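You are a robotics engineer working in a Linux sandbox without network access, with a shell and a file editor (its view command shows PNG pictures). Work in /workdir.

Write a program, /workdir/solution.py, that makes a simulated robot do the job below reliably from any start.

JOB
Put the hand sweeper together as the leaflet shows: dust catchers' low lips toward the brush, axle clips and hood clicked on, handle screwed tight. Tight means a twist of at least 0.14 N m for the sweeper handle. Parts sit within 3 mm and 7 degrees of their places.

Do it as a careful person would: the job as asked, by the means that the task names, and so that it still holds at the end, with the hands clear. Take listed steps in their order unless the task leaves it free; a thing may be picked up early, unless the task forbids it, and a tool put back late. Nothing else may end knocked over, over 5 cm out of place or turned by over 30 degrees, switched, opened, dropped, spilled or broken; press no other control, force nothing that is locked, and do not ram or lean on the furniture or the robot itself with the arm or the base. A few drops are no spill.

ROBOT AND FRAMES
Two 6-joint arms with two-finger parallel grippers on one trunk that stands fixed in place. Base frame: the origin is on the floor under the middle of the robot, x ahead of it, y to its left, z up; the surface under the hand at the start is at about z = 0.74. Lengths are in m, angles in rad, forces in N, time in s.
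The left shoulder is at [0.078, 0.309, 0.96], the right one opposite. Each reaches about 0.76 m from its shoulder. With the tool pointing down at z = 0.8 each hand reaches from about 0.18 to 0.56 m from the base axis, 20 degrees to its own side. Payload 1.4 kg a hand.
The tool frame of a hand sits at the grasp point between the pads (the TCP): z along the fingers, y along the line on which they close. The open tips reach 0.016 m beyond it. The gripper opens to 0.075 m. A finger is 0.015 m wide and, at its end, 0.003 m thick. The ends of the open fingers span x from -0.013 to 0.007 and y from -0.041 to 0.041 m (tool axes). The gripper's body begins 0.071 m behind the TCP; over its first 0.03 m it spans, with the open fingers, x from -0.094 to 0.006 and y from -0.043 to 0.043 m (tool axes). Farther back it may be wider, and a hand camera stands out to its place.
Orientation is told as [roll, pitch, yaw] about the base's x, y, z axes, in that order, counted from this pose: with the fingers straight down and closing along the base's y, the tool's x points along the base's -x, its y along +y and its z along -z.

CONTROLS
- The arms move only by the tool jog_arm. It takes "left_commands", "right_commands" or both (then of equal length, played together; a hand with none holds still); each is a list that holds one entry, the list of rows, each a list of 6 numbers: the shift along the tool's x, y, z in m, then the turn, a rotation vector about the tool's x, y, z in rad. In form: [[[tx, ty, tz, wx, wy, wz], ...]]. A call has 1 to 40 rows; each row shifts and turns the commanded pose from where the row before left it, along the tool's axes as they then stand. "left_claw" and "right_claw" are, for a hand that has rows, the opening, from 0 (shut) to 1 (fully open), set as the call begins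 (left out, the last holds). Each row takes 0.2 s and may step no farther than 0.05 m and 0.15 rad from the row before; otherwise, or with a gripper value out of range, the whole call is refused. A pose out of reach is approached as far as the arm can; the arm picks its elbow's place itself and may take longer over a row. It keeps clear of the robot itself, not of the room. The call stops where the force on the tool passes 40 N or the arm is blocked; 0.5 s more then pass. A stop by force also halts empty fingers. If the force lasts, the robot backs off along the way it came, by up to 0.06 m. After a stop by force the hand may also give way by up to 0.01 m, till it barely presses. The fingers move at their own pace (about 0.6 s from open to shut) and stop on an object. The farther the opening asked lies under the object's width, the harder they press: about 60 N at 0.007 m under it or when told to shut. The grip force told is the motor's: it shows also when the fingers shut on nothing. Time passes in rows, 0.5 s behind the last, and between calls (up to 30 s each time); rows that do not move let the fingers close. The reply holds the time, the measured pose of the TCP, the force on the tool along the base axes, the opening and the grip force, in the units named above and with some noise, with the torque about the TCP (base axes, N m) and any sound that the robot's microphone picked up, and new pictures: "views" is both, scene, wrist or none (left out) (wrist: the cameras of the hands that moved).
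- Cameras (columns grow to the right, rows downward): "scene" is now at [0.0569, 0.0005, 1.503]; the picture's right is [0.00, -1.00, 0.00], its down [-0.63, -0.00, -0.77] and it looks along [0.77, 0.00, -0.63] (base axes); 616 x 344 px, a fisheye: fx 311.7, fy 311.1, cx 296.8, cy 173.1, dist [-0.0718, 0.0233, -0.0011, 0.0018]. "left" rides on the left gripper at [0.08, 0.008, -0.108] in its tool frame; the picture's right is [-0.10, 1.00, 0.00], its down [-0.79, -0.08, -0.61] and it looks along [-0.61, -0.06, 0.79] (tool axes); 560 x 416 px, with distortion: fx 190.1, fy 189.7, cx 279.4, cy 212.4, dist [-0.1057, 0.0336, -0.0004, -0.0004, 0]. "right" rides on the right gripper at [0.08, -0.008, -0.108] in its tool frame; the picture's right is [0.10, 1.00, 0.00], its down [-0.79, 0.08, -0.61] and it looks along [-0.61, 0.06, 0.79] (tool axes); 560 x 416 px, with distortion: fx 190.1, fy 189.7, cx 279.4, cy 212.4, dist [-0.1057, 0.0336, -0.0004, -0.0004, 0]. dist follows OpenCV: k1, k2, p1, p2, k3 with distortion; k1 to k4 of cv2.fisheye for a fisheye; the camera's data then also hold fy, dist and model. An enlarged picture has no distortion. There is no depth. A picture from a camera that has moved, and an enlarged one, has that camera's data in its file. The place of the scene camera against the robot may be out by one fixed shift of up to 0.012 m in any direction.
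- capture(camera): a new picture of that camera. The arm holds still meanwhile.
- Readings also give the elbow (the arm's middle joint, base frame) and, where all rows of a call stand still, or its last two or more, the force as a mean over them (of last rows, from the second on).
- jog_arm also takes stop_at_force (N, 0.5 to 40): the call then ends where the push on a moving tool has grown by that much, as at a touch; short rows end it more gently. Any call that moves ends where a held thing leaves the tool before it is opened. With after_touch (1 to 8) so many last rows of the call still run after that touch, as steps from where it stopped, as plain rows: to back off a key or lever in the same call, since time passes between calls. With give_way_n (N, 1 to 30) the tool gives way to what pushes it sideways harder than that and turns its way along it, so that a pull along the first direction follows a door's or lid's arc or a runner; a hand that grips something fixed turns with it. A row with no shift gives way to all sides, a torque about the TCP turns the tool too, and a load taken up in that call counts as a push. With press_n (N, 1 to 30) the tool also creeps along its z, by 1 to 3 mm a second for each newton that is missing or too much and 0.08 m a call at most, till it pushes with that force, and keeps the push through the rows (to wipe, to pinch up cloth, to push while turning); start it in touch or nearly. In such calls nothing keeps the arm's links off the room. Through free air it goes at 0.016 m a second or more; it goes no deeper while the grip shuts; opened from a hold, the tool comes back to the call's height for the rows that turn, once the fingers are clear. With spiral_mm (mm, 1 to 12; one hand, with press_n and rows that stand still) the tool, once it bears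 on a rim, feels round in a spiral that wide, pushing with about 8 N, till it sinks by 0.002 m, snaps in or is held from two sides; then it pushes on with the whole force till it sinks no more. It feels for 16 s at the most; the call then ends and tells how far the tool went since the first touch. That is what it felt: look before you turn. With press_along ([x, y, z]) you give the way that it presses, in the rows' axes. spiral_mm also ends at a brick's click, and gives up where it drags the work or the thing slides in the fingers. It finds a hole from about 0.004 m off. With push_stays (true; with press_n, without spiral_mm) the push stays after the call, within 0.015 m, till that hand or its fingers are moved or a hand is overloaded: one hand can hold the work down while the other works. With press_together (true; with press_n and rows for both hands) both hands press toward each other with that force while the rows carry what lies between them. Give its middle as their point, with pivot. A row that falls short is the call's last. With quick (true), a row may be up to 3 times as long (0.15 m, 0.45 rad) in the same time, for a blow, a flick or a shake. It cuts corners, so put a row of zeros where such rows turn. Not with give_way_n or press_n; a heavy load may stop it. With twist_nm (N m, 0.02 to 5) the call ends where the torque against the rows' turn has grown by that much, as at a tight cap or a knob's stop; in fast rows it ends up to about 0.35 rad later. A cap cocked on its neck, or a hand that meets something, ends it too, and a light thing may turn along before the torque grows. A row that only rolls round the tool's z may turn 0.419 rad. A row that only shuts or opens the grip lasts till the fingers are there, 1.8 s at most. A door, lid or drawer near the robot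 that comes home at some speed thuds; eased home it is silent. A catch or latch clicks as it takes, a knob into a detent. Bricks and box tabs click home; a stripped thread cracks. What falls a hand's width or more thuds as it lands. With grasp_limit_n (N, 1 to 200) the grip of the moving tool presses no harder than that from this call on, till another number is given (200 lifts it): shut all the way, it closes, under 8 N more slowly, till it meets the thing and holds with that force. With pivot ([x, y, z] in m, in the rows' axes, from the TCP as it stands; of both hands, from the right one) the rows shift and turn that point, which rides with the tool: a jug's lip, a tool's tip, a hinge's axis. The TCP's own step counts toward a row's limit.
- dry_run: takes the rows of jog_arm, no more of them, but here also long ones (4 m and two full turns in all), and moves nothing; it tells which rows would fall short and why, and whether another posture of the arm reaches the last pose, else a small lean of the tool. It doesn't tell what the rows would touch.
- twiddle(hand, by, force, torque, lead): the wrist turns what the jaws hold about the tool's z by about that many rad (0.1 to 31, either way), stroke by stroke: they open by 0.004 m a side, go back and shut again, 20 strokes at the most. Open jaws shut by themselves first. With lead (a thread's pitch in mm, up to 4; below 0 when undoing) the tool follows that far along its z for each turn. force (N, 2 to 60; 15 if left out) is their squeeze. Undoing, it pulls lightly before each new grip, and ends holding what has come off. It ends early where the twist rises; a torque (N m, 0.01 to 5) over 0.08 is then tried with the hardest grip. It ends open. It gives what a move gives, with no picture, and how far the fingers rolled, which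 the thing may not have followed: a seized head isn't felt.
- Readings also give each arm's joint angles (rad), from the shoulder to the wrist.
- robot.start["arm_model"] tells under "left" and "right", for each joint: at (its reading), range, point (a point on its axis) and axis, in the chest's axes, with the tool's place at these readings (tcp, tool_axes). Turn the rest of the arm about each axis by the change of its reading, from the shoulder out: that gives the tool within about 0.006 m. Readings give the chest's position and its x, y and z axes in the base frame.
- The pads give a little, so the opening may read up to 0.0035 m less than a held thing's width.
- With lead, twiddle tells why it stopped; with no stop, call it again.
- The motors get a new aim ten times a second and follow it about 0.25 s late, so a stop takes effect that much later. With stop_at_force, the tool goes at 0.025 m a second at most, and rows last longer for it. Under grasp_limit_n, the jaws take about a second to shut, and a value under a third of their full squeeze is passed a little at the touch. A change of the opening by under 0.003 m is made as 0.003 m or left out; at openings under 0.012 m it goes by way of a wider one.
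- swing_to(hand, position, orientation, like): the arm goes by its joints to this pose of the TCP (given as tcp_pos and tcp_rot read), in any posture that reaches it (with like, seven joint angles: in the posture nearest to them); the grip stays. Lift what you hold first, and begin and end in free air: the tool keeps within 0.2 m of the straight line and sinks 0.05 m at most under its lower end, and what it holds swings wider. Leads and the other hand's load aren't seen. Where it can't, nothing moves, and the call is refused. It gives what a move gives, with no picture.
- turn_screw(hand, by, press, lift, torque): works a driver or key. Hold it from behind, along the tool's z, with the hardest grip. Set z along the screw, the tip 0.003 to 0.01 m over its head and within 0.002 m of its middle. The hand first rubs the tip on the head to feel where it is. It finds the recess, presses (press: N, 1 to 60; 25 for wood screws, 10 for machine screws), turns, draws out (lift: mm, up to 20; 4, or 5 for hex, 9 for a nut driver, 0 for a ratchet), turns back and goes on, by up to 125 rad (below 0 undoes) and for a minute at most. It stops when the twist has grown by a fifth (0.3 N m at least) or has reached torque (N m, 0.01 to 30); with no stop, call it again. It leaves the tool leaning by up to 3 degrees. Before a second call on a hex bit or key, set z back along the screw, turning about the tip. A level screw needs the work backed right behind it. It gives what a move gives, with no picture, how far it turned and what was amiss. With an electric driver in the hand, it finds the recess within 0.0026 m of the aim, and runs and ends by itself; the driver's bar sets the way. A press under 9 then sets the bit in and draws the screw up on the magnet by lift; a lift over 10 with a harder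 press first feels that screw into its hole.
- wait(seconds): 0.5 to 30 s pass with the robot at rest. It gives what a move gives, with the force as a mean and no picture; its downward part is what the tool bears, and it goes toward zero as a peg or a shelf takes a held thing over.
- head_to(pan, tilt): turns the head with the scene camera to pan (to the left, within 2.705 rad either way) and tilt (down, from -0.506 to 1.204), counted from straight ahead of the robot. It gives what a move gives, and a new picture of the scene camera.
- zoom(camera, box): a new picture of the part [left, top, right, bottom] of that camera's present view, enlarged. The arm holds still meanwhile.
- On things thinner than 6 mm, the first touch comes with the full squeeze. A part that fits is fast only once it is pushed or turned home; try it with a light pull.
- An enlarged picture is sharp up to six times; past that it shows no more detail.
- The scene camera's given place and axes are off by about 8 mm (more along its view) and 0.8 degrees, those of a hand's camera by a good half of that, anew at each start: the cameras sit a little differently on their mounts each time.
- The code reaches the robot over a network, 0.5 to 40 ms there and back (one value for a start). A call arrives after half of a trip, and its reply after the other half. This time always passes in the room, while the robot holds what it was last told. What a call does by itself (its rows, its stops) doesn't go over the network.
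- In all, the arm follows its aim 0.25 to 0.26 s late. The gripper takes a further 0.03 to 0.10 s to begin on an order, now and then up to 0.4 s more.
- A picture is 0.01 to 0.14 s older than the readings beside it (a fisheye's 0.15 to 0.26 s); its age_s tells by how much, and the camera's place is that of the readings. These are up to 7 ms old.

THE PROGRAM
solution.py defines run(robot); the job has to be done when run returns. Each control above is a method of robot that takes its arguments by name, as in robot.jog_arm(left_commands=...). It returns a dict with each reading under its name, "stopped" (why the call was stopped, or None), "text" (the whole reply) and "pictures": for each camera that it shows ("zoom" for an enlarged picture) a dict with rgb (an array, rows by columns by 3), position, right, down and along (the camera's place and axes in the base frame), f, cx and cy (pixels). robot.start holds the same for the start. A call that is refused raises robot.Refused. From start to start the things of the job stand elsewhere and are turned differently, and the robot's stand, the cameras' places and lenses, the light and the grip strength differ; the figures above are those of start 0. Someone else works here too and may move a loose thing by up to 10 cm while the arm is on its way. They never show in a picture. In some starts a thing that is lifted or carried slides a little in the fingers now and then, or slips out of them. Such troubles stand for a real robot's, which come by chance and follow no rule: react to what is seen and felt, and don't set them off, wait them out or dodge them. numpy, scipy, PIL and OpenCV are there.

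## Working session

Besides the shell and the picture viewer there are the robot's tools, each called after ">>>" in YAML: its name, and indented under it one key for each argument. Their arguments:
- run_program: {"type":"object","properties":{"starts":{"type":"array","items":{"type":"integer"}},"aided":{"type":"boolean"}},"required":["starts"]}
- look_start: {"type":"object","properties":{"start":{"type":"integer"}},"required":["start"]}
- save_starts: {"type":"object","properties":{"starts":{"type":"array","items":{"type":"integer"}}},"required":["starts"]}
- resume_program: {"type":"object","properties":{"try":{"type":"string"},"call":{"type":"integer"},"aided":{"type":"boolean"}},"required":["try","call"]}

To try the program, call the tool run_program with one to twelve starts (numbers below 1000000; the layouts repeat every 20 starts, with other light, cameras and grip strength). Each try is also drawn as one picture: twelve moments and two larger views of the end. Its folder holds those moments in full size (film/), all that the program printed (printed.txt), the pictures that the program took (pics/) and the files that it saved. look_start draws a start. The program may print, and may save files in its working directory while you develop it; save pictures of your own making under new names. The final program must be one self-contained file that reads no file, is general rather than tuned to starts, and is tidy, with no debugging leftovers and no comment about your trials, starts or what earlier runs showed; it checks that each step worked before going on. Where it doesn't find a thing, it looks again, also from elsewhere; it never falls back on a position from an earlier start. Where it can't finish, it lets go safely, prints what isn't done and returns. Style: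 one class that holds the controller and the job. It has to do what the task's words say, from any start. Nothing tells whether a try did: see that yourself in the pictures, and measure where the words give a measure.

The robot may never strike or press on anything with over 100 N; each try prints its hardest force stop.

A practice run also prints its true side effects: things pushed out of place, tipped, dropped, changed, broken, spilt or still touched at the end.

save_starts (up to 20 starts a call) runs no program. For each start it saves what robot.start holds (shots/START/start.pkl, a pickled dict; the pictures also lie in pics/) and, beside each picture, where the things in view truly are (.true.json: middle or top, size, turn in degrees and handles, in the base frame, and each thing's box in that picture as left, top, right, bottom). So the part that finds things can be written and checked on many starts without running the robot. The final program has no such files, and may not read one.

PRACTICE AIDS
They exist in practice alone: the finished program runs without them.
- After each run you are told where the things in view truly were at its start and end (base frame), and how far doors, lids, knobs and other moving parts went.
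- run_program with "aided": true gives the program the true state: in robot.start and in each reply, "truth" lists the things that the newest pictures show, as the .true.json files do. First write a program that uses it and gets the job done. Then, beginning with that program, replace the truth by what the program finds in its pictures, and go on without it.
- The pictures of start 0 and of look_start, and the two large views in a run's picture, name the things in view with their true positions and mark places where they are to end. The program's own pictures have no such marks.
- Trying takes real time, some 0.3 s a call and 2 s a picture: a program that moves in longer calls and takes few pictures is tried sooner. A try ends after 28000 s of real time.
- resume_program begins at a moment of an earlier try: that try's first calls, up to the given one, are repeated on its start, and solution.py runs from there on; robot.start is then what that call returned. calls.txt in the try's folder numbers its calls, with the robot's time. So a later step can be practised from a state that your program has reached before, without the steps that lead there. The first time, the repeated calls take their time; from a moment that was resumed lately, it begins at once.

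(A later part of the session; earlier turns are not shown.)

```bash
cd /workdir; python3 -c "
import json,pickle
for i in range(20):
    th={}
    for c in ('scene','left','right'):
        d=json.load(open(f'shots/{i}/pics/000_{c}.true.json'))
        for t in d['things']:
            th[(t['name'],tuple(t['centre']))]=t
    r=[t for t in th.values() if t['name']=='brush roller'][0]['centre']
    b=[round(r[0]+.12,3),round(r[1]+.265,3)]
    s=pickle.load(open(f'shots/{i}/start.pkl','rb'))
    print('---',i,b,len(th),s['left_tcp_pos'],s['right_tcp_pos'],s['head pan, tilt'])
    for t in sorted(th.values(),key=lambda t:t['name']):
        if t['name'] in('sweeper hood','axle clip','dust catcher'):
            print('  ',t['name'],[round(a-c,3) for a,c in zip(t['centre'],b[:2]+[0])],t['yaw'],t['tilt'],t['foot_top_z'])
    o=sorted([(t['name'][-5:],round(t['centre'][0]-b[0],3),round(t['centre'][1]-b[1],3),t['tilt']) for t in th.values() if t['name'] not in('sweeper hood','axle clip','dust catcher','sweeper work board')])
    if i==0: o0=o
    if o!=o0: print('  DIFF',[x for x in o if x not in o0], [x for x in o0 if x not in o])
"
```

```text
--- 0 [0.472, 0.148] 15 [0.276, 0.4401, 0.9724] [0.2828, -0.1763, 0.9994] [0.005, 0.686]
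   axle clip [0.066, -0.244, 0.753] -118.0 96 [0.747, 0.76]
   axle clip [0.132, -0.19, 0.753] 2.0 96 [0.747, 0.76]
   dust catcher [-0.141, 0.206, 0.772] 84.0 0 [0.749, 0.795]
   dust catcher [-0.05, 0.275, 0.772] -90.0 0 [0.749, 0.795]
   sweeper hood [0.072, 0.275, 0.777] -90.0 0 [0.749, 0.805]
--- 1 [0.472, 0.148] 15 [0.3119, 0.1162, 0.9746] [0.3431, -0.1939, 0.9743] [-0.044, 1.042]
   axle clip [0.035, -0.245, 0.768] 0.0 0 [0.754, 0.782]
   axle clip [0.085, -0.245, 0.768] 0.0 0 [0.754, 0.782]
   dust catcher [-0.151, 0.262, 0.772] -112.0 0 [0.749, 0.795]
   dust catcher [-0.05, 0.275, 0.772] -90.0 0 [0.749, 0.795]
   sweeper hood [0.072, 0.275, 0.777] -90.0 0 [0.749, 0.805]
--- 2 [0.522, 0.148] 13 [0.2746, 0.4446, 1.0051] [0.334, -0.2096, 0.9745] [0.56, 0.899]
   axle clip [0.044, -0.212, 0.759] -24.0 58 [0.747, 0.771]
   axle clip [0.139, -0.24, 0.753] -168.0 96 [0.747, 0.76]
   dust catcher [-0.122, 0.275, 0.772] -90.0 0 [0.749, 0.795]
   dust catcher [-0.05, 0.275, 0.772] -90.0 0 [0.749, 0.795]
   sweeper hood [0.072, 0.275, 0.777] -90.0 0 [0.749, 0.805]
  DIFF [] [('frame', 0.04, 0.0, 0)]
--- 3 [0.422, 0.148] 15 [0.2694, 0.4527, 0.9737] [0.2544, -0.0991, 1.0138] [-0.105, 0.789]
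   axle clip [0.143, -0.077, 0.753] 176.0 96 [0.747, 0.76]
   axle clip [0.135, -0.27, 0.753] 26.0 96 [0.747, 0.76]
   dust catcher [-0.122, 0.275, 0.772] -90.0 0 [0.749, 0.795]
   dust catcher [-0.05, 0.275, 0.772] -90.0 0 [0.749, 0.795]
   sweeper hood [0.072, 0.275, 0.777] -90.0 0 [0.749, 0.805]
--- 4 [0.472, 0.148] 15 [0.2533, 0.0999, 1.0098] [0.3423, -0.1955, 0.9744] [0.609, 0.845]
   axle clip [-0.122, -0.152, 0.753] 91.0 96 [0.747, 0.76]
   axle clip [0.115, -0.271, 0.753] 25.0 96 [0.747, 0.76]
   dust catcher [-0.116, 0.211, 0.772] 96.0 0 [0.749, 0.795]
   dust catcher [-0.054, 0.305, 0.772] 89.0 0 [0.749, 0.795]
   sweeper hood [0.072, 0.275, 0.777] -90.0 0 [0.749, 0.805]
--- 5 [0.472, 0.148] 15 [0.3079, 0.1334, 0.9741] [0.3453, -0.1913, 0.9751] [0.588, 1.201]
   axle clip [0.063, -0.252, 0.753] -131.0 96 [0.747, 0.76]
   axle clip [-0.027, -0.15, 0.753] 95.0 96 [0.747, 0.76]
   dust catcher [-0.148, 0.264, 0.772] 116.0 0 [0.749, 0.795]
   dust catcher [-0.05, 0.275, 0.772] -90.0 0 [0.749, 0.795]
   sweeper hood [0.072, 0.275, 0.777] -90.0 0 [0.749, 0.805]
--- 6 [0.472, 0.148] 15 [0.3068, 0.1201, 0.9742] [0.3012, -0.1412, 0.9744] [0.291, 0.913]
   axle clip [0.035, -0.245, 0.768] 0.0 0 [0.754, 0.782]
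   axle clip [0.118, -0.185, 0.754] -137.0 93 [0.748, 0.759]
   dust catcher [-0.134, 0.349, 0.772] -100.0 0 [0.749, 0.795]
   dust catcher [-0.05, 0.275, 0.772] -90.0 0 [0.749, 0.795]
   sweeper hood [0.072, 0.275, 0.777] -90.0 0 [0.749, 0.805]
  DIFF [('wheel', -0.111, 0.09, 90)] [('wheel', -0.11, 0.09, 90)]
--- 7 [0.472, 0.098] 15 [0.2906, 0.417, 0.9734] [0.2851, -0.173, 1.032] [0.12, 1.201]
   axle clip [0.035, -0.245, 0.768] 0.0 0 [0.754, 0.782]
   axle clip [0.11, -0.251, 0.753] 46.0 96 [0.747, 0.76]
   dust catcher [-0.14, 0.231, 0.772] -103.0 0 [0.749, 0.795]
   dust catcher [-0.05, 0.275, 0.772] -90.0 0 [0.749, 0.795]
   sweeper hood [0.072, 0.275, 0.777] -90.0 0 [0.749, 0.805]
--- 8 [0.472, 0.148] 14 [0.2815, 0.4376, 1.0139] [0.3363, -0.2065, 0.9751] [0.077, 1.201]
   axle clip [0.092, -0.282, 0.759] 45.0 58 [0.747, 0.771]
   axle clip [0.147, -0.114, 0.753] -8.0 96 [0.747, 0.76]
   dust catcher [-0.15, 0.23, 0.772] -104.0 0 [0.749, 0.795]
   dust catcher [-0.057, 0.306, 0.772] 92.0 0 [0.749, 0.795]
   sweeper hood [0.072, 0.275, 0.777] -90.0 0 [0.749, 0.805]
  DIFF [] [('frame', 0.04, 0.0, 0)]
--- 9 [0.472, 0.148] 15 [0.2775, 0.4403, 0.9712] [0.34, -0.2004, 0.9747] [0.138, 0.78]
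   axle clip [0.035, -0.245, 0.768] 0.0 0 [0.754, 0.782]
   axle clip [0.143, -0.225, 0.753] -33.0 96 [0.747, 0.76]
   dust catcher [-0.146, 0.327, 0.772] -75.0 0 [0.749, 0.795]
   dust catcher [-0.05, 0.275, 0.772] -90.0 0 [0.749, 0.795]
   sweeper hood [0.072, 0.275, 0.777] -90.0 0 [0.749, 0.805]
--- 10 [0.422, 0.098] 15 [0.2657, 0.0598, 0.9748] [0.3021, -0.2524, 1.0278] [0.072, 0.766]
   axle clip [0.035, -0.245, 0.768] 0.0 0 [0.754, 0.782]
   axle clip [0.012, -0.14, 0.753] 89.0 96 [0.747, 0.76]
   dust catcher [-0.122, 0.275, 0.772] -90.0 0 [0.749, 0.795]
   dust catcher [-0.05, 0.275, 0.772] -90.0 0 [0.749, 0.795]
   sweeper hood [0.072, 0.275, 0.777] -90.0 0 [0.749, 0.805]
--- 11 [0.472, 0.098] 15 [0.2909, 0.4171, 0.9712] [0.2715, -0.1937, 1.0278] [0.293, 1.201]
   axle clip [0.035, -0.245, 0.768] 0.0 0 [0.754, 0.782]
   axle clip [0.076, -0.147, 0.753] -97.0 96 [0.747, 0.76]
   dust catcher [-0.122, 0.275, 0.772] -90.0 0 [0.749, 0.795]
   dust catcher [-0.05, 0.275, 0.772] -90.0 0 [0.749, 0.795]
   sweeper hood [0.075, 0.345, 0.777] 94.0 0 [0.749, 0.805]
--- 12 [0.422, 0.148] 15 [0.2618, 0.074, 0.9745] [0.3001, -0.148, 1.0242] [-0.04, 1.012]
   axle clip [-0.164, -0.158, 0.75] -180.0 124 [0.738, 0.762]
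   axle clip [0.085, -0.245, 0.768] 0.0 0 [0.754, 0.782]
   dust catcher [-0.133, 0.359, 0.772] -92.0 0 [0.749, 0.795]
   dust catcher [-0.05, 0.275, 0.772] -90.0 0 [0.749, 0.795]
   sweeper hood [0.072, 0.275, 0.777] -90.0 0 [0.749, 0.805]
  DIFF [('wheel', -0.111, 0.09, 90)] [('wheel', -0.11, 0.09, 90)]
--- 13 [0.422, 0.098] 16 [0.2702, 0.0469, 1.0004] [0.3079, -0.2461, 0.9743] [0.463, 1.031]
   axle clip [0.035, -0.245, 0.768] 0.0 0 [0.754, 0.782]
   axle clip [0.119, -0.222, 0.753] -160.0 96 [0.747, 0.76]
   dust catcher [-0.129, 0.293, 0.772] 83.0 0 [0.749, 0.795]
   dust catcher [-0.05, 0.275, 0.772] -90.0 0 [0.749, 0.795]
   sweeper hood [0.115, 0.347, 0.775] -81.0 3 [0.74, 0.811]
  DIFF [('aflet', 0.298, -0.27, 0), ('wheel', -0.111, 0.09, 90)] [('wheel', -0.11, 0.09, 90)]
--- 14 [0.472, 0.148] 15 [0.3066, 0.1285, 0.9746] [0.33, -0.2151, 0.9745] [0.379, 1.201]
   axle clip [0.053, -0.196, 0.759] 17.0 57 [0.747, 0.771]
   axle clip [0.143, -0.206, 0.753] 2.0 96 [0.747, 0.76]
   dust catcher [-0.149, 0.216, 0.772] 69.0 0 [0.749, 0.795]
   dust catcher [-0.05, 0.275, 0.772] -90.0 0 [0.749, 0.795]
   sweeper hood [0.07, 0.336, 0.777] 88.0 0 [0.749, 0.805]
--- 15 [0.422, 0.098] 15 [0.2904, 0.4147, 0.972] [0.3079, -0.2434, 0.9742] [0.033, 0.841]
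   axle clip [0.147, -0.23, 0.753] 175.0 96 [0.747, 0.76]
   axle clip [0.062, -0.203, 0.757] -176.0 74 [0.748, 0.765]
   dust catcher [-0.167, 0.208, 0.771] -84.0 21 [0.74, 0.803]
   dust catcher [-0.05, 0.275, 0.772] -90.0 0 [0.749, 0.795]
   sweeper hood [0.072, 0.275, 0.777] -90.0 0 [0.749, 0.805]
  DIFF [('wheel', -0.111, 0.09, 90)] [('wheel', -0.11, 0.09, 90)]
--- 16 [0.472, 0.098] 15 [0.3203, 0.0971, 0.9742] [0.3497, -0.2637, 0.9746] [0.438, 1.201]
   axle clip [0.01, -0.14, 0.753] -89.0 96 [0.747, 0.76]
   axle clip [0.069, -0.232, 0.753] -60.0 96 [0.747, 0.76]
   dust catcher [-0.122, 0.275, 0.772] -90.0 0 [0.749, 0.795]
   dust catcher [-0.05, 0.275, 0.772] -90.0 0 [0.749, 0.795]
   sweeper hood [0.115, 0.331, 0.777] 16.0 0 [0.749, 0.805]
--- 17 [0.422, 0.148] 16 [0.3132, 0.1132, 0.9752] [0.3453, -0.2452, 0.9747] [0.112, 1.201]
   axle clip [0.058, -0.278, 0.753] 31.0 96 [0.747, 0.76]
   axle clip [0.085, -0.245, 0.768] 0.0 0 [0.754, 0.782]
   dust catcher [-0.167, 0.352, 0.771] -105.0 13 [0.74, 0.802]
   dust catcher [-0.05, 0.275, 0.772] -90.0 0 [0.749, 0.795]
   sweeper hood [0.072, 0.275, 0.777] -90.0 0 [0.749, 0.805]
  DIFF [('aflet', 0.323, -0.28, 0)] []
--- 18 [0.522, 0.148] 14 [0.2744, 0.4475, 1.0229] [0.3385, -0.2013, 0.9746] [-0.103, 1.201]
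   axle clip [0.162, -0.191, 0.752] 8.0 108 [0.743, 0.761]
   axle clip [0.085, -0.245, 0.768] 0.0 0 [0.754, 0.782]
   dust catcher [-0.148, 0.345, 0.772] -108.0 0 [0.749, 0.795]
   dust catcher [-0.05, 0.275, 0.772] -90.0 0 [0.749, 0.795]
   sweeper hood [0.072, 0.275, 0.777] -90.0 0 [0.749, 0.805]
  DIFF [] [('frame', 0.04, 0.0, 0)]
--- 19 [0.422, 0.098] 16 [0.2925, 0.411, 0.9705] [0.3411, -0.2867, 0.9742] [0.351, 1.201]
   axle clip [0.035, -0.245, 0.768] 0.0 0 [0.754, 0.782]
   axle clip [0.131, -0.265, 0.753] -148.0 96 [0.747, 0.76]
   dust catcher [-0.122, 0.275, 0.772] -90.0 0 [0.749, 0.795]
   dust catcher [-0.05, 0.275, 0.772] -90.0 0 [0.749, 0.795]
   sweeper hood [0.097, 0.313, 0.777] -83.0 3 [0.742, 0.811]
  DIFF [('aflet', 0.319, -0.282, 0)] []
```

View /workdir/runs/002_start1/pics/000_scene.png

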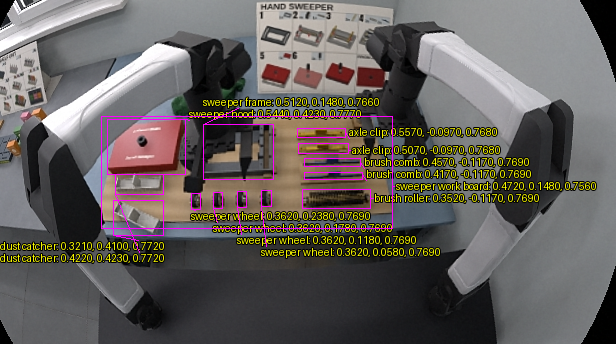

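```bash
cd /workdir; cat > solution.py <<'EOF'
import numpy as np, pickle
from PIL import Image
def run(robot):
    s=robot.start
    print(s.get('truth'))
    print([a for a in dir(robot) if not a.startswith('_')])
    r=robot.swing_to(hand='left',position=[0.2,0.55,1.0],orientation=[0,0,0.3])
    print(r['text'])
    r=robot.swing_to(hand='right',position=[0.2,-0.45,1.0],orientation=[0,0,-0.3])
    print(r['text'])
    r=robot.head_to(pan=0.0,tilt=0.9)
    print(r['text'])
    for box in ([250,20,420,150],[255,40,335,100],[320,40,400,100],[255,85,335,145],[320,85,400,145]):
        r=robot.zoom(camera='scene',box=box)
        print(r['text'], {k:(v.shape if k=='rgb' else v) for k,v in r['pictures']['zoom'].items()})
EOF
```

```text
(no output)
```

>>> run_program:
  starts: [1]
  aided: true

```text
start 1: the program ran to its end; ended at 4 s after 8 calls; force stops 0; side effects: none; picture: runs/003_start1/film.png
truly, at the start (base frame, m): brush roller middle [0.352, -0.117, 0.769], turned 0.0 degrees; sweeper wheel middle [0.362, 0.238, 0.769], turned 0.0 degrees; sweeper wheel middle [0.362, 0.178, 0.769], turned 0.0 degrees; sweeper wheel middle [0.362, 0.118, 0.769], turned 0.0 degrees; sweeper wheel middle [0.362, 0.058, 0.769], turned 0.0 degrees; brush comb middle [0.417, -0.117, 0.769], turned -90.0 degrees; brush comb middle [0.457, -0.117, 0.769], turned -90.0 degrees; dust catcher middle [0.321, 0.41, 0.772], turned -112.0 degrees; dust catcher middle [0.422, 0.423, 0.772], turned -90.0 degrees; axle clip middle [0.507, -0.097, 0.768], turned 0.0 degrees; axle clip middle [0.557, -0.097, 0.768], turned 0.0 degrees; sweeper hood middle [0.544, 0.423, 0.777], turned -90.0 degrees; sweeper handle middle [0.597, -0.217, 0.82], turned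 -90.0 degrees; sweeper work board middle [0.472, 0.148, 0.756], turned -90.0 degrees; sweeper frame middle [0.512, 0.148, 0.766], turned -90.0 degrees
truly, at the end (base frame, m): brush roller middle [0.352, -0.117, 0.769], turned 0.0 degrees; sweeper wheel middle [0.362, 0.238, 0.769], turned 0.0 degrees; sweeper wheel middle [0.362, 0.178, 0.769], turned 0.0 degrees; sweeper wheel middle [0.362, 0.118, 0.769], turned 0.0 degrees; sweeper wheel middle [0.362, 0.058, 0.769], turned 0.0 degrees; brush comb middle [0.417, -0.117, 0.769], turned -90.0 degrees; brush comb middle [0.457, -0.117, 0.769], turned -90.0 degrees; dust catcher middle [0.321, 0.41, 0.772], turned -112.0 degrees; dust catcher middle [0.422, 0.423, 0.772], turned -90.0 degrees; axle clip middle [0.507, -0.097, 0.768], turned 0.0 degrees; axle clip middle [0.557, -0.097, 0.768], turned 0.0 degrees; sweeper hood middle [0.544, 0.423, 0.777], turned -90.0 degrees; sweeper handle middle [0.597, -0.217, 0.82], turned -90.0 degrees
n, tilt: [-0.044, 1.042]
stops so far: 1
stopped (right hand): the arm was blocked; the commanded pose is now the measured one
time_s: 4.2
left_tcp_pos: [0.2028, 0.5525, 0.9978]
left_tcp_rot: [0.01, 0.002, 0.299]
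left_ft_force: [-1.0, -0.1, -0.2]
left_wrist_torque: [-0.01, 0.0, -0.01]
left_gripper_width: 0.0749
left_finger_force: 0.1
left_joint angles: [-0.958, 0.194, 0.0, 1.541, 1.401, 1.581, -0.658]
left_elbow: [0.1008, 0.3579, 1.219]
right_tcp_pos: [0.2803, -0.3878, 0.994]
right_tcp_rot: [0.046, -0.044, -0.075]
right_ft_force: [-1.4, 1.4, -1.0]
right_wrist_torque: [-0.05, -0.01, 0.08]
right_gripper_width: 0.0749
right_finger_force: 0.0
right_joint angles: [-0.365, 0.002, 0.0, 1.763, 1.349, 1.515, -0.29]
right_elbow: [0.0789, -0.3071, 1.2239]
chest position: [0.0002, -0.0001, 0.96]
chest axes: [[1.0, 0.0, 0.0], [0.0, 1.0, 0.0], [0.0, 0.0, 1.0]]
head pan, tilt: [-0.002, 0.902]
stops so far: 1
3.08 times; it has an f, cx and cy of its own {'position': array([ 4.3400e-02, -1.0000e-04,  1.4822e+00]), 'right': array([-0.0014, -1.    ,  0.    ]), 'down': array([-0.7846,  0.0011, -0.62  ]), 'along': array([ 0.62  , -0.0009, -0.7846]), 'f': 958.8, 'cx': 161.3, 'cy': 626.7, 'age_s': 0.159, 'rgb': (616, 616, 3)}
7.07 times; it has an f, cx and cy of its own {'position': array([ 4.3400e-02, -1.0000e-04,  1.4822e+00]), 'right': array([-0.0014, -1.    ,  0.    ]), 'down': array([-0.7846,  0.0011, -0.62  ]), 'along': array([ 0.62  , -0.0009, -0.7846]), 'f': 2202.5, 'cx': 321.6, 'cy': 1086.2, 'age_s': 0.156, 'rgb': (616, 616, 3)}
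6.58 times; it has an f, cx and cy of its own {'position': array([ 4.3400e-02, -1.0000e-04,  1.4822e+00]), 'right': array([-0.0014, -1.    ,  0.    ]), 'down': array([-0.7846,  0.0011, -0.6201]), 'along': array([ 0.6201, -0.0009, -0.7846]), 'f': 2051.7, 'cx': -156.9, 'cy': 1054.5, 'age_s': 0.166, 'rgb': (616, 616, 3)}
7.37 times; it has an f, cx and cy of its own {'position': array([ 4.3400e-02, -1.0000e-04,  1.4822e+00]), 'right': array([-0.0014, -1.    ,  0.    ]), 'down': array([-0.7846,  0.0011, -0.6201]), 'along': array([ 0.6201, -0.0009, -0.7846]), 'f': 2297.9, 'cx': 322.2, 'cy': 750.8, 'age_s': 0.162, 'rgb': (616, 616, 3)}
6.96 times; it has an f, cx and cy of its own {'position': array([ 4.3400e-02, -1.0000e-04,  1.4822e+00]), 'right': array([-0.0014, -1.    ,  0.    ]), 'down': array([-0.7845,  0.0011, -0.6201]), 'along': array([ 0.6201, -0.0009, -0.7845]), 'f': 2167.9, 'cx': -162.9, 'cy': 738.8, 'age_s': 0.182, 'rgb': (616, 616, 3)}
```

```bash
cd /workdir; ls -R runs/003_start1; cat runs/003_start1/calls.txt; head -c 5000 runs/003_start1/printed.txt
```

```text
runs/003_start1:
calls.txt
film
film.png
pics
printed.txt
solution.py

runs/003_start1/film:
00_0s.png
01_0s.png
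02_0s.png
03_4s.png
04_4s.png
05_4s.png
06_4s.png
07_4s.png
08_4s.png
09_4s.png
10_4s.png
11_4s.png

runs/003_start1/pics:
000_left.json
000_left.png
000_right.json
000_right.png
000_scene.json
000_scene.png
003_scene.json
003_scene.png
004_zoom.json
004_zoom.png
005_zoom.json
005_zoom.png
006_zoom.json
006_zoom.png
007_zoom.json
007_zoom.png
008_zoom.json
008_zoom.png
1 1.7 s swing_to
2 3.2 s swing_to
3 4.2 s head_to
4 4.3 s zoom
5 4.3 s zoom
6 4.3 s zoom
7 4.3 s zoom
8 4.4 s zoom
[{'name': 'brush roller', 'centre': [0.352, -0.117, 0.769], 'size': [0.037, 0.037, 0.169], 'yaw': 0.0, 'tilt': 90, 'foot_top_z': [0.748, 0.791]}, {'name': 'sweeper wheel', 'centre': [0.362, 0.238, 0.769], 'size': [0.04, 0.04, 0.024], 'yaw': 0.0, 'tilt': 90, 'foot_top_z': [0.747, 0.792]}, {'name': 'sweeper wheel', 'centre': [0.362, 0.178, 0.769], 'size': [0.04, 0.04, 0.024], 'yaw': 0.0, 'tilt': 90, 'foot_top_z': [0.747, 0.792]}, {'name': 'sweeper wheel', 'centre': [0.362, 0.118, 0.769], 'size': [0.04, 0.04, 0.024], 'yaw': 0.0, 'tilt': 90, 'foot_top_z': [0.747, 0.792]}, {'name': 'sweeper wheel', 'centre': [0.362, 0.058, 0.769], 'size': [0.04, 0.04, 0.024], 'yaw': 0.0, 'tilt': 90, 'foot_top_z': [0.747, 0.792]}, {'name': 'brush comb', 'centre': [0.417, -0.117, 0.769], 'size': [0.151, 0.003, 0.036], 'yaw': -90.0, 'tilt': 0, 'foot_top_z': [0.751, 0.787]}, {'name': 'brush comb', 'centre': [0.457, -0.117, 0.769], 'size': [0.151, 0.003, 0.036], 'yaw': -90.0, 'tilt': 0, 'foot_top_z': [0.751, 0.787]}, {'name': 'dust catcher', 'centre': [0.321, 0.41, 0.772], 'size': [0.15, 0.041, 0.046], 'yaw': -112.0, 'tilt': 0, 'foot_top_z': [0.749, 0.795]}, {'name': 'dust catcher', 'centre': [0.422, 0.423, 0.772], 'size': [0.15, 0.041, 0.046], 'yaw': -90.0, 'tilt': 0, 'foot_top_z': [0.749, 0.795]}, {'name': 'axle clip',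 'centre': [0.507, -0.097, 0.768], 'size': [0.01, 0.136, 0.028], 'yaw': 0.0, 'tilt': 0, 'foot_top_z': [0.754, 0.782]}, {'name': 'axle clip', 'centre': [0.557, -0.097, 0.768], 'size': [0.01, 0.136, 0.028], 'yaw': 0.0, 'tilt': 0, 'foot_top_z': [0.754, 0.782]}, {'name': 'sweeper hood', 'centre': [0.544, 0.423, 0.777], 'size': [0.227, 0.159, 0.056], 'yaw': -90.0, 'tilt': 0, 'foot_top_z': [0.749, 0.805]}, {'name': 'sweeper handle', 'centre': [0.597, -0.217, 0.82], 'size': [0.027, 0.027, 0.134], 'yaw': -90.0, 'tilt': 0, 'foot_top_z': [0.753, 0.887]}, {'name': 'sweeper work board', 'centre': [0.472, 0.148, 0.756], 'size': [0.82, 0.32, 0.032], 'yaw': -90.0, 'tilt': 0, 'foot_top_z': [0.74, 0.771]}, {'name': 'sweeper frame', 'centre': [0.512, 0.148, 0.766], 'size': [0.22, 0.152, 0.034], 'yaw': -90.0, 'tilt': 0, 'foot_top_z': [0.749, 0.783]}]
['Refused', 'start']
time_s: 1.7
left_tcp_pos: [0.2037, 0.5528, 0.9986]
left_tcp_rot: [0.012, -0.002, 0.298]
left_ft_force: [2.4, 1.2, 0.6]
left_wrist_torque: [0.03, -0.01, 0.05]
left_gripper_width: 0.0749
left_finger_force: 0.1
left_joint angles: [-0.956, 0.194, 0.0, 1.538, 1.401, 1.58, -0.656]
left_elbow: [0.1008, 0.3579, 1.219]
right_tcp_pos: [0.3432, -0.194, 0.9743]
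right_tcp_rot: [0.007, -0.002, 0.0]
right_ft_force: [0.1, -0.6, 0.1]
right_wrist_torque: [-0.01, -0.01, -0.04]
right_gripper_width: 0.0749
right_finger_force: 0.1
right_joint angles: [0.311, 0.272, 0.0, 1.536, 1.33, 1.566, 0.311]
right_elbow: [0.1471, -0.2719, 1.214]
chest position: [0.0002, -0.0001, 0.96]
chest axes: [[1.0, 0.0002, 0.0], [-0.0002, 1.0, 0.0], [0.0, 0.0, 1.0]]
head pan, tilt: [-0.044, 1.042]
time_s: 3.2
left_tcp_pos: [0.2026, 0.5525, 0.9978]
left_tcp_rot: [0.01, 0.003, 0.3]
left_ft_force: [-0.4, -0.3, -0.4]
left_wrist_torque: [0.02, 0.01, 0.0]
left_gripper_width: 0.0749
left_finger_force: 0.0
left_joint angles: [-0.958, 0.194, 0.0, 1.541, 1.401, 1.581, -0.658]
left_elbow: [0.1008, 0.3579, 1.219]
right_tcp_pos: [0.28, -0.3882, 0.9941]
right_tcp_rot: [0.046, -0.044, -0.075]
right_ft_force: [0.3, 1.1, -0.3]
right_wrist_torque: [-0.01, -0.06, 0.07]
right_gripper_width: 0.0749
right_finger_force: 0.1
right_joint angles: [-0.367, 0.0, 0.0, 1.763, 1.347, 1.515, -0.291]
right_elbow: [0.0789, -0.3071, 1.2239]
the right forearm leant on something, up to 45 N
chest position: [0.0002, -0.0002, 0.96]
chest axes: [[1.0, -0.0002, 0.0], [0.0002, 1.0, 0.0], [0.0, 0.0, 1.0]]
head pan, tilt: [-0.044, 1.042]
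stops so far: 1
stopped (right hand): the arm was blocked; the commanded pose is now the measured one
time_s: 4.2
left_tcp_pos: [0.2028, 0.5525, 0.9978]
left_tcp_rot: [0.01, 0.002, 0.299]
left_ft_force: [-1.0, -0.1, -0.2]
left_wrist_torque: [-0.01, 0.0, -0.01]
left_gripper_width: 0.0749
left_finger_force: 0.1
left_joint angles: [-0.958, 0.194, 0.0, 1.541, 1.401, 1.581, -0.658]
left_elbow: [0.1008, 0.3579, 1.219]
right_tcp_pos: [0.2803, -0.3878, 0.994]
right_tcp_rot: [0.046, -0.044, -0.075]
right_ft_force: [-1.4, 1.4, -1.0]
right_wrist_torque: [-0.05, -0.01, 0.08]
right_gripper_width: 0.0749
right_finger_force: 0.0
right_joint angles: [-0.365, 0.002, 0.0, 1.763, 1.349, 1.515, -0.29]
right_elbow: [0.0789, -0.3071, 1.2239]
chest position: [0.0002, -0.0001, 0.96]
chest axes: [[1.0, 0.0, 0.0], [0.0, 1.0, 0.0], [0.0, 0.0, 1.0]]
head pan, tilt: [-0.002, 0.902]
stops so far: 1
3.08 times; it has an f, cx and cy of its own {'position': array([ 4.3400e-02, -1.0000e-04,  1.4822e+00]), 'right': array([-0.0014, -1.    ,  0.    ]), 'down': array([-0.7846,  0.0011, -0.62  ]), 'along': array([ 0.62  , -0.0009, -0.7846]), 'f': 958.8, 'cx': 161.3, 'cy': 626.7, 'age_s': 0.159, 'rgb': (616, 616, 3)}
7.07 times; it has an f, cx and cy of its own
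```

View /workdir/runs/003_start1/film.png

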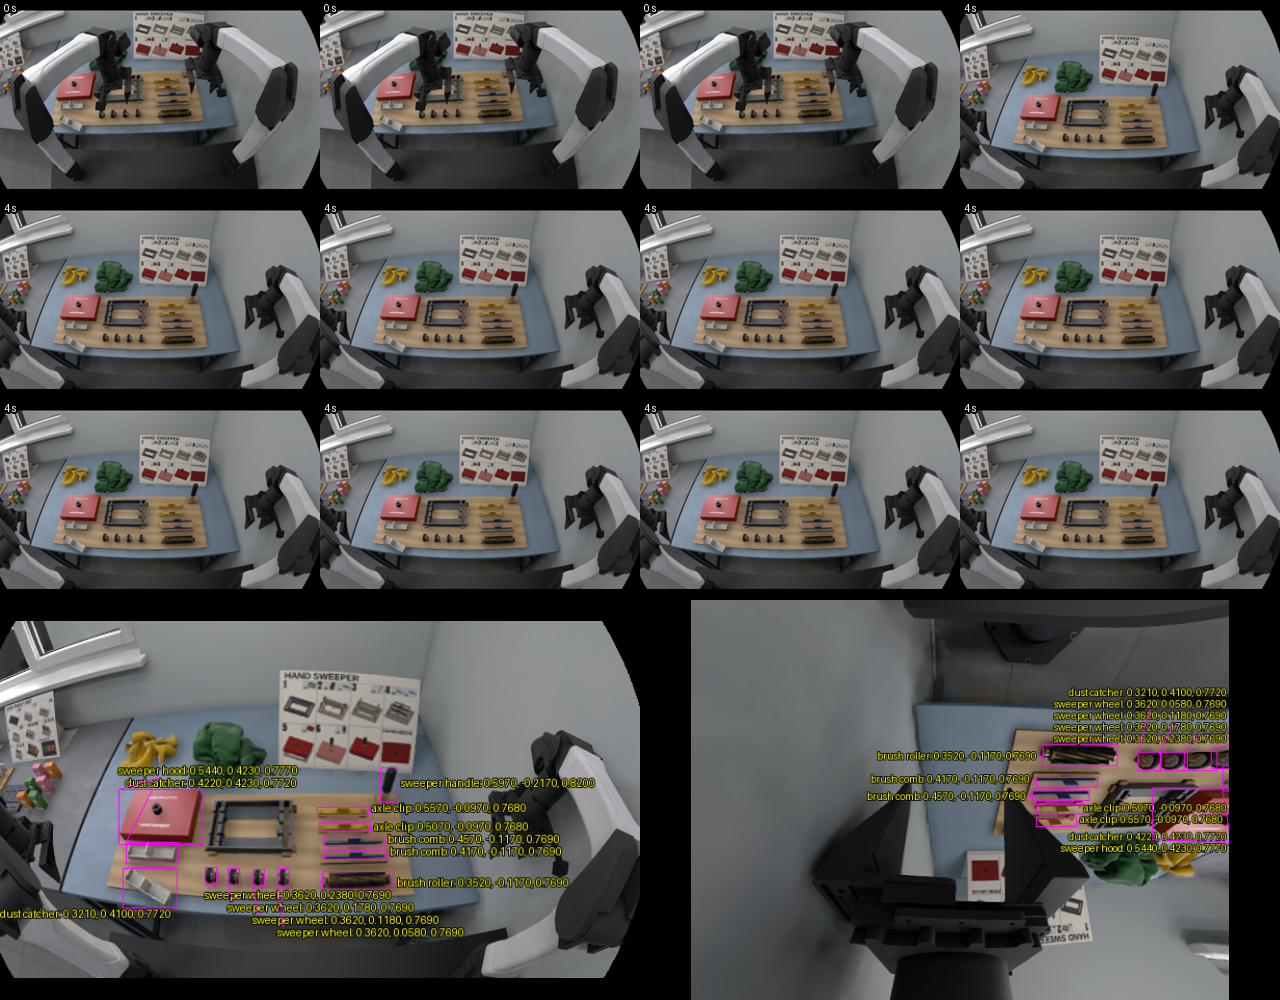

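```bash
cd /workdir; python3 -c "
from PIL import Image
W=Image.new('RGB',(616*2,616*2))
for j in range(4):
    W.paste(Image.open(f'runs/003_start1/pics/00{5+j}_zoom.png'),((j%2)*616,(j//2)*616))
W.save('pics/leaf.png')
"
```

```text
(no output)
```

View /workdir/pics/leaf.png

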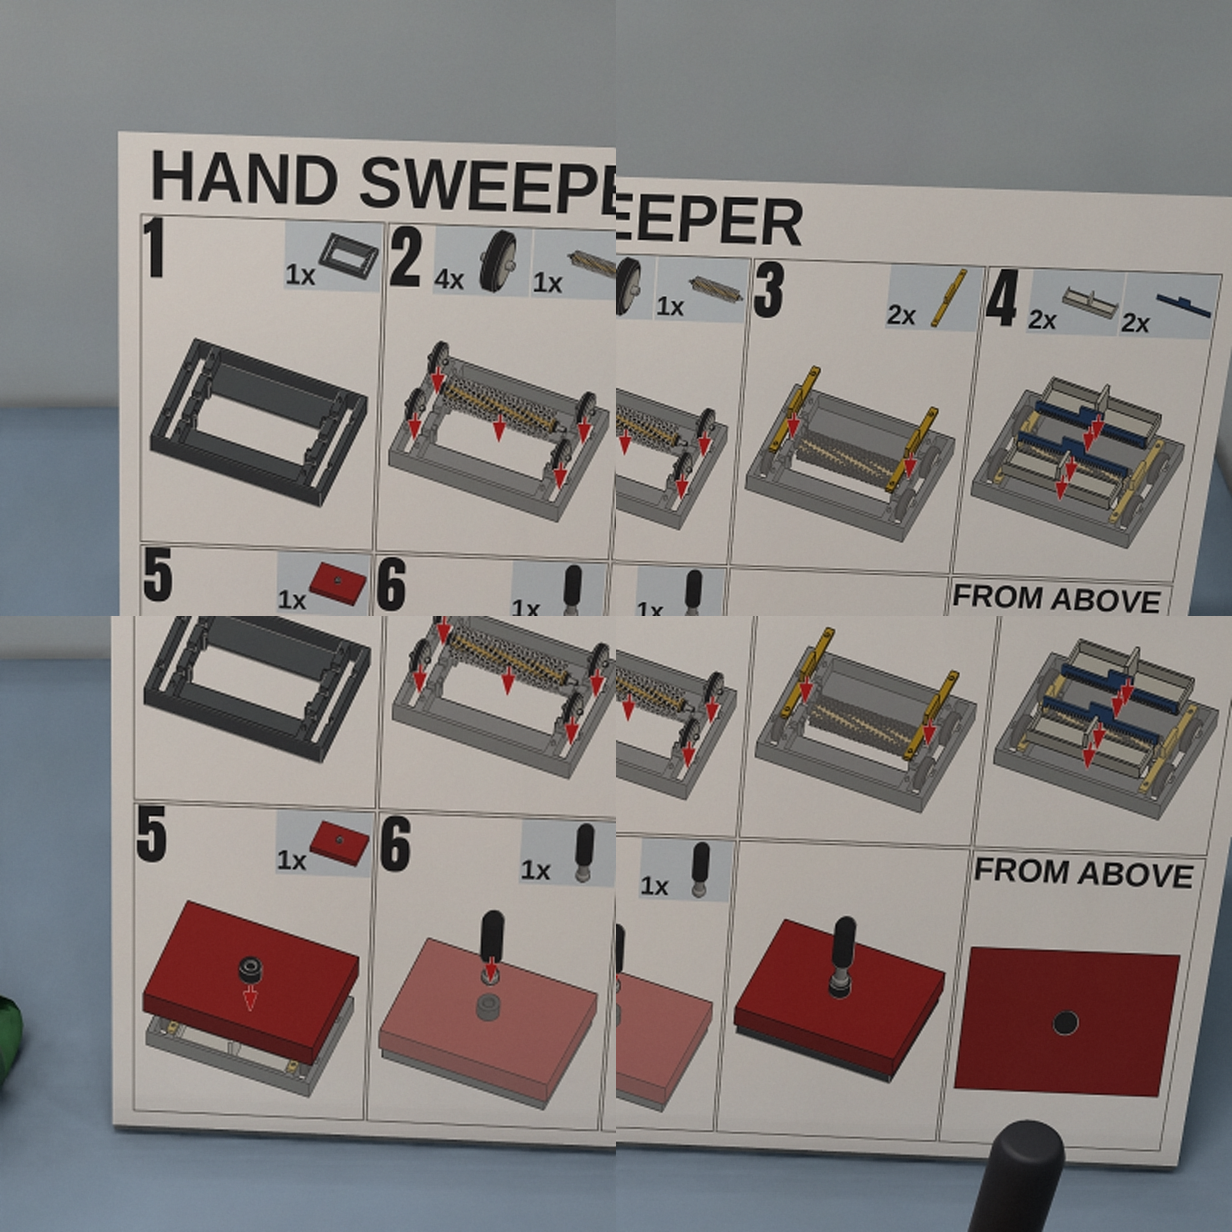

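```bash
mkdir -p /workdir/dev && cd /workdir && cat > dev/base.py <<'EOF'
import numpy as np, cv2, pickle, os, math
from scipy.spatial.transform import Rotation as Rot
R0=np.diag([-1.,1.,-1.])
def rpy2R(r): return Rot.from_euler('xyz',r).as_matrix()@R0
def R2rpy(R): return Rot.from_matrix(R@R0).as_euler('xyz')
def rv(v): return Rot.from_rotvec(v).as_matrix()
def logR(R): return Rot.from_matrix(R).as_rotvec()
def project(pic,P):
    P=np.atleast_2d(P)-np.array(pic['position'])
    c=P@np.array([pic['right'],pic['down'],pic['along']]).T
    x,y=c[:,0]/c[:,2],c[:,1]/c[:,2]
    m=pic.get('model')
    if m=='fisheye':
        r=np.hypot(x,y)+1e-12;t=np.arctan(r);k=pic['dist']
        s=t*(1+k[0]*t**2+k[1]*t**4+k[2]*t**6+k[3]*t**8)/r;x,y=x*s,y*s
    elif m=='radial':
        k=pic['dist'];r2=x*x+y*y;s=1+k[0]*r2+k[1]*r2**2+k[4]*r2**3
        x,y=x*s+2*k[2]*x*y+k[3]*(r2+2*x*x),y*s+k[2]*(r2+2*y*y)+2*k[3]*x*y
    return np.c_[pic['f']*x+pic['cx'],pic.get('fy',pic['f'])*y+pic['cy']]
class Dev:
    def __init__(s,robot):
        s.r=robot;s.last=robot.start;s.log=[]
    def note(s,r):
        s.last=r
        if r.get('stopped'): print('STOP',r['stopped'])
        return r
    def pose(s,h):
        return np.array(s.last[h+'_tcp_pos']),rpy2R(s.last[h+'_tcp_rot'])
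    def rows(s,h,p,R,step=0.03,ang=0.12):
        p0,Ra=s.pose(h);w=logR(Ra.T@R);d=np.array(p)-p0
        n=max(1,int(np.ceil(max(np.linalg.norm(d)/step,np.linalg.norm(w)/ang))))
        return [list((Ra@rv(w*i/n)).T@d/n)+list(w/n) for i in range(n)]
    def go(s,h,p,R,claw=None,it=1,step=0.03,**kw):
        for i in range(it):
            rows=s.rows(h,p,R,step)
            while rows:
                a={h+'_commands':[rows[:40]]};rows=rows[40:]
                if claw is not None:a[h+'_claw']=claw
                s.note(s.r.jog_arm(**a,**kw))
        return s.last
    def snap(s,cam,box=None,tag=''):
        if box is None: r=s.r.capture(camera=cam);pic=r['pictures'][cam]
        else: r=s.r.zoom(camera=cam,box=[float(b) for b in box]);pic=r['pictures']['zoom']
        s.log.append((tag,cam,pic,{k:v for k,v in s.last.items() if k not in('pictures','text')}))
        return pic
    def save(s,name):
        pickle.dump(s.log,open(name,'wb'))
EOF
cat > dev/e1.py <<'EOF'
def run(robot):
    print(os.getcwd(), os.listdir('.'))
    d=Dev(robot)
    d.go('left',[0.22,0.5,1.0],rpy2R([0,0,0.3]))
    d.go('right',[0.25,-0.3,1.0],rpy2R([0,0,0]))
    r=robot.head_to(pan=0.25,tilt=1.0); pic=r['pictures']['scene']; d.note(r)
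    for c in ([0.512,0.148,0.77],[0.362,0.148,0.77],[0.39,-0.117,0.77],[0.53,-0.12,0.77],[0.38,0.42,0.77],[0.544,0.423,0.78],[0.597,-0.217,0.82]):
        u,v=project(pic,c)[0]
        d.snap('scene',[u-51,v-51,u+51,v+51])
    # wrist views
    d.go('left',[0.44,0.148,0.90],rpy2R([0,0,0]),it=2)
    print(d.last['text'])
    d.snap('left')
    d.snap('left',[140,60,420,340])
    d.go('left',[0.53,0.148,0.86],rpy2R([0,-0.5,0]),it=2)
    print(d.last['text'])
    d.snap('left')
    d.go('left',[0.50,0.148,0.88],rpy2R([0,0,-1.5]),it=2)
    print(d.last['text'])
    d.snap('left')
    d.go('left',[0.50,0.148,0.88],rpy2R([0,0,0]),it=1)
    d.go('left',[0.47,0.148,0.88],rpy2R([0,0,1.4]),it=2)
    print(d.last['text'])
    d.snap('left')
    d.save('e1.pkl')
EOF
cat dev/base.py dev/e1.py > solution.py
```

```text
(no output)
```

>>> run_program:
  starts: [1]

```text
start 1: the program ran to its end; ended at 24 s after 24 calls; force stops 0; side effects: none; picture: runs/004_start1/film.png
truly, at the start (base frame, m): brush roller middle [0.352, -0.117, 0.769], turned 0.0 degrees; sweeper wheel middle [0.362, 0.238, 0.769], turned 0.0 degrees; sweeper wheel middle [0.362, 0.178, 0.769], turned 0.0 degrees; sweeper wheel middle [0.362, 0.118, 0.769], turned 0.0 degrees; sweeper wheel middle [0.362, 0.058, 0.769], turned 0.0 degrees; brush comb middle [0.417, -0.117, 0.769], turned -90.0 degrees; brush comb middle [0.457, -0.117, 0.769], turned -90.0 degrees; dust catcher middle [0.321, 0.41, 0.772], turned -112.0 degrees; dust catcher middle [0.422, 0.423, 0.772], turned -90.0 degrees; axle clip middle [0.507, -0.097, 0.768], turned 0.0 degrees; axle clip middle [0.557, -0.097, 0.768], turned 0.0 degrees; sweeper hood middle [0.544, 0.423, 0.777], turned -90.0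 degrees; sweeper handle middle [0.597, -0.217, 0.82], turned -90.0 degrees; sweeper work board middle [0.472, 0.148, 0.756], turned -90.0 degrees; sweeper frame middle [0.512, 0.148, 0.766], turned -90.0 degrees
truly, at the end (base frame, m): brush roller middle [0.352, -0.117, 0.769], turned 0.0 degrees; sweeper wheel middle [0.362, 0.238, 0.769], turned 0.0 degrees; sweeper wheel middle [0.362, 0.178, 0.769], turned 0.0 degrees; sweeper wheel middle [0.362, 0.118, 0.769], turned 0.0 degrees; sweeper wheel middle [0.362, 0.058, 0.769], turned 0.0 degrees; brush comb middle [0.417, -0.117, 0.769], turned -90.0 degrees; brush comb middle [0.457, -0.117, 0.769], turned -90.0 degrees; dust catcher middle [0.321, 0.41, 0.772], turned -112.0 degrees; dust catcher middle [0.422, 0.423, 0.772], turned -90.0 degrees; axle clip middle [0.507, -0.097, 0.768], turned 0.0 degrees; axle clip middle [0.557, -0.097, 0.768], turned 0.0 degrees; sweeper hood middle [0.544, 0.423, 0.777], turned -90.0 degrees; sweeper handle middle [0.597, -0.217, 0.82], turned -90.0 degrees; sweeper frame middle [0.512, 0.148, 0.766], turned -90.0 degrees; sweeper work board middle [0.472, 0.148, 0.756], turned -90.0 degrees; staff t-shirt middle [0.769, 0.254, 0.786], its own corners (two of the hem, then the upper outer ends) [[0.671, 0.296, 0.742], [0.702, 0.278, 0.741], [0.671, 0.215, 0.771], [0.673, 0.228, 0.744]], the middle of its top edge [0.827, 0.233, 0.819], 12% lying open
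.0, 1.0]]
head pan, tilt: [0.248, 0.998]
time_s: 12.8
left_tcp_pos: [0.5293, 0.1491, 0.8569]
left_tcp_rot: [0.005, -0.497, -0.002]
left_ft_force: [4.3, -1.6, -0.3]
left_wrist_torque: [-0.02, 0.05, -0.01]
left_gripper_width: 0.0749
left_finger_force: 0.1
left_joint angles: [0.34, 0.658, 0.0, 1.471, 0.541, 1.735, 0.3]
left_elbow: [0.231, 0.239, 1.1691]
right_tcp_pos: [0.2538, -0.299, 0.9992]
right_tcp_rot: [0.002, -0.004, 0.0]
right_ft_force: [1.1, -0.2, 1.4]
right_wrist_torque: [0.0, -0.01, -0.02]
right_gripper_width: 0.0749
right_finger_force: 0.0
right_joint angles: [0.003, -0.133, 0.0, 1.873, 1.398, 1.569, 0.003]
right_elbow: [0.0448, -0.2998, 1.2221]
left joints allow a turn about the tool's z of: [2.443, -1.745]
chest position: [0.0002, -0.0001, 0.96]
chest axes: [[1.0, 0.0, 0.0], [0.0, 1.0, 0.0], [0.0, 0.0, 1.0]]
head pan, tilt: [0.248, 0.998]
time_s: 16.9
left_tcp_pos: [0.5003, 0.149, 0.8799]
left_tcp_rot: [0.004, 0.002, -1.499]
left_ft_force: [-2.7, 2.7, -0.1]
left_wrist_torque: [-0.04, 0.03, 0.0]
left_gripper_width: 0.0749
left_finger_force: 0.1
left_joint angles: [0.415, 0.929, 0.0, 0.874, 1.335, 1.574, -1.084]
left_elbow: [0.272, 0.207, 1.118]
right_tcp_pos: [0.2536, -0.2991, 0.9991]
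right_tcp_rot: [0.002, -0.004, 0.0]
right_ft_force: [1.3, 1.2, 0.0]
right_wrist_torque: [0.02, -0.04, -0.03]
right_gripper_width: 0.0749
right_finger_force: 0.2
right_joint angles: [0.003, -0.133, 0.0, 1.873, 1.398, 1.569, 0.003]
right_elbow: [0.0448, -0.2998, 1.2221]
left joints allow a turn about the tool's z of: [0.873, -0.873]
chest position: [0.0002, -0.0001, 0.96]
chest axes: [[1.0, 0.0, 0.0], [0.0, 1.0, 0.0], [0.0, 0.0, 1.0]]
head pan, tilt: [0.248, 0.998]
time_s: 23.7
left_tcp_pos: [0.4704, 0.1488, 0.8799]
left_tcp_rot: [0.004, -0.005, 1.407]
left_ft_force: [2.3, -1.1, 0.2]
left_wrist_torque: [0.03, 0.03, -0.06]
left_gripper_width: 0.0749
left_finger_force: 0.1
left_joint angles: [0.255, 0.672, 0.0, 1.323, 1.152, 1.576, 1.662]
left_elbow: [0.238, 0.2541, 1.167]
right_tcp_pos: [0.2534, -0.2991, 0.999]
right_tcp_rot: [0.002, -0.004, 0.0]
right_ft_force: [0.5, 0.2, 0.8]
right_wrist_torque: [0.02, -0.02, -0.01]
right_gripper_width: 0.0749
right_finger_force: 0.0
right_joint angles: [0.003, -0.134, 0.0, 1.874, 1.398, 1.569, 0.003]
right_elbow: [0.0448, -0.2998, 1.2221]
left joints allow a turn about the tool's z of: [3.84, -0.349]
chest position: [0.0002, -0.0001, 0.96]
chest axes: [[1.0, 0.0, 0.0], [0.0, 1.0, 0.0], [0.0, 0.0, 1.0]]
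head pan, tilt: [0.248, 0.998]
```

```bash
cd /workdir; head -3 runs/004_start1/printed.txt; ls runs/004_start1 runs/004_start1/pics; cat > dev/mont.py <<'EOF'
import sys
from PIL import Image
out=sys.argv[1];cols=int(sys.argv[2]);sc=float(sys.argv[3]);ims=[Image.open(f).convert('RGB') for f in sys.argv[4:]]
ims=[i.resize((int(i.width*sc),int(i.height*sc)),Image.LANCZOS) for i in ims]
w=max(i.width for i in ims);h=max(i.height for i in ims)
W=Image.new('RGB',(w*cols,h*((len(ims)+cols-1)//cols)))
for j,i in enumerate(ims):W.paste(i,((j%cols)*w,(j//cols)*h))
W.save(out)
EOF
f=($(ls runs/004_start1/pics/*zoom.png)); python3 dev/mont.py pics/a.png 2 1.3 ${f[@]:0:4};  python3 dev/mont.py pics/b.png 2 1.2 ${f[@]:4:4}; python3 dev/mont.py pics/c.png 2 1.4 $(ls runs/004_start1/pics/*left.png | tail -4)
```

```text
/workdir/runs/004_start1 ['.link', 'solution.py', 'printed.txt', 'pics']
time_s: 10.6
left_tcp_pos: [0.4403, 0.1481, 0.9012]
runs/004_start1:
calls.txt
e1.pkl
film
film.png
pics
printed.txt
solution.py

runs/004_start1/pics:
000_left.json
000_left.png
000_right.json
000_right.png
000_scene.json
000_scene.png
003_scene.json
003_scene.png
004_zoom.json
004_zoom.png
005_zoom.json
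005_zoom.png
006_zoom.json
006_zoom.png
007_zoom.json
007_zoom.png
008_zoom.json
008_zoom.png
009_zoom.json
009_zoom.png
010_zoom.json
010_zoom.png
013_left.json
013_left.png
014_zoom.json
014_zoom.png
018_left.json
018_left.png
021_left.json
021_left.png
026_left.json
026_left.png
```

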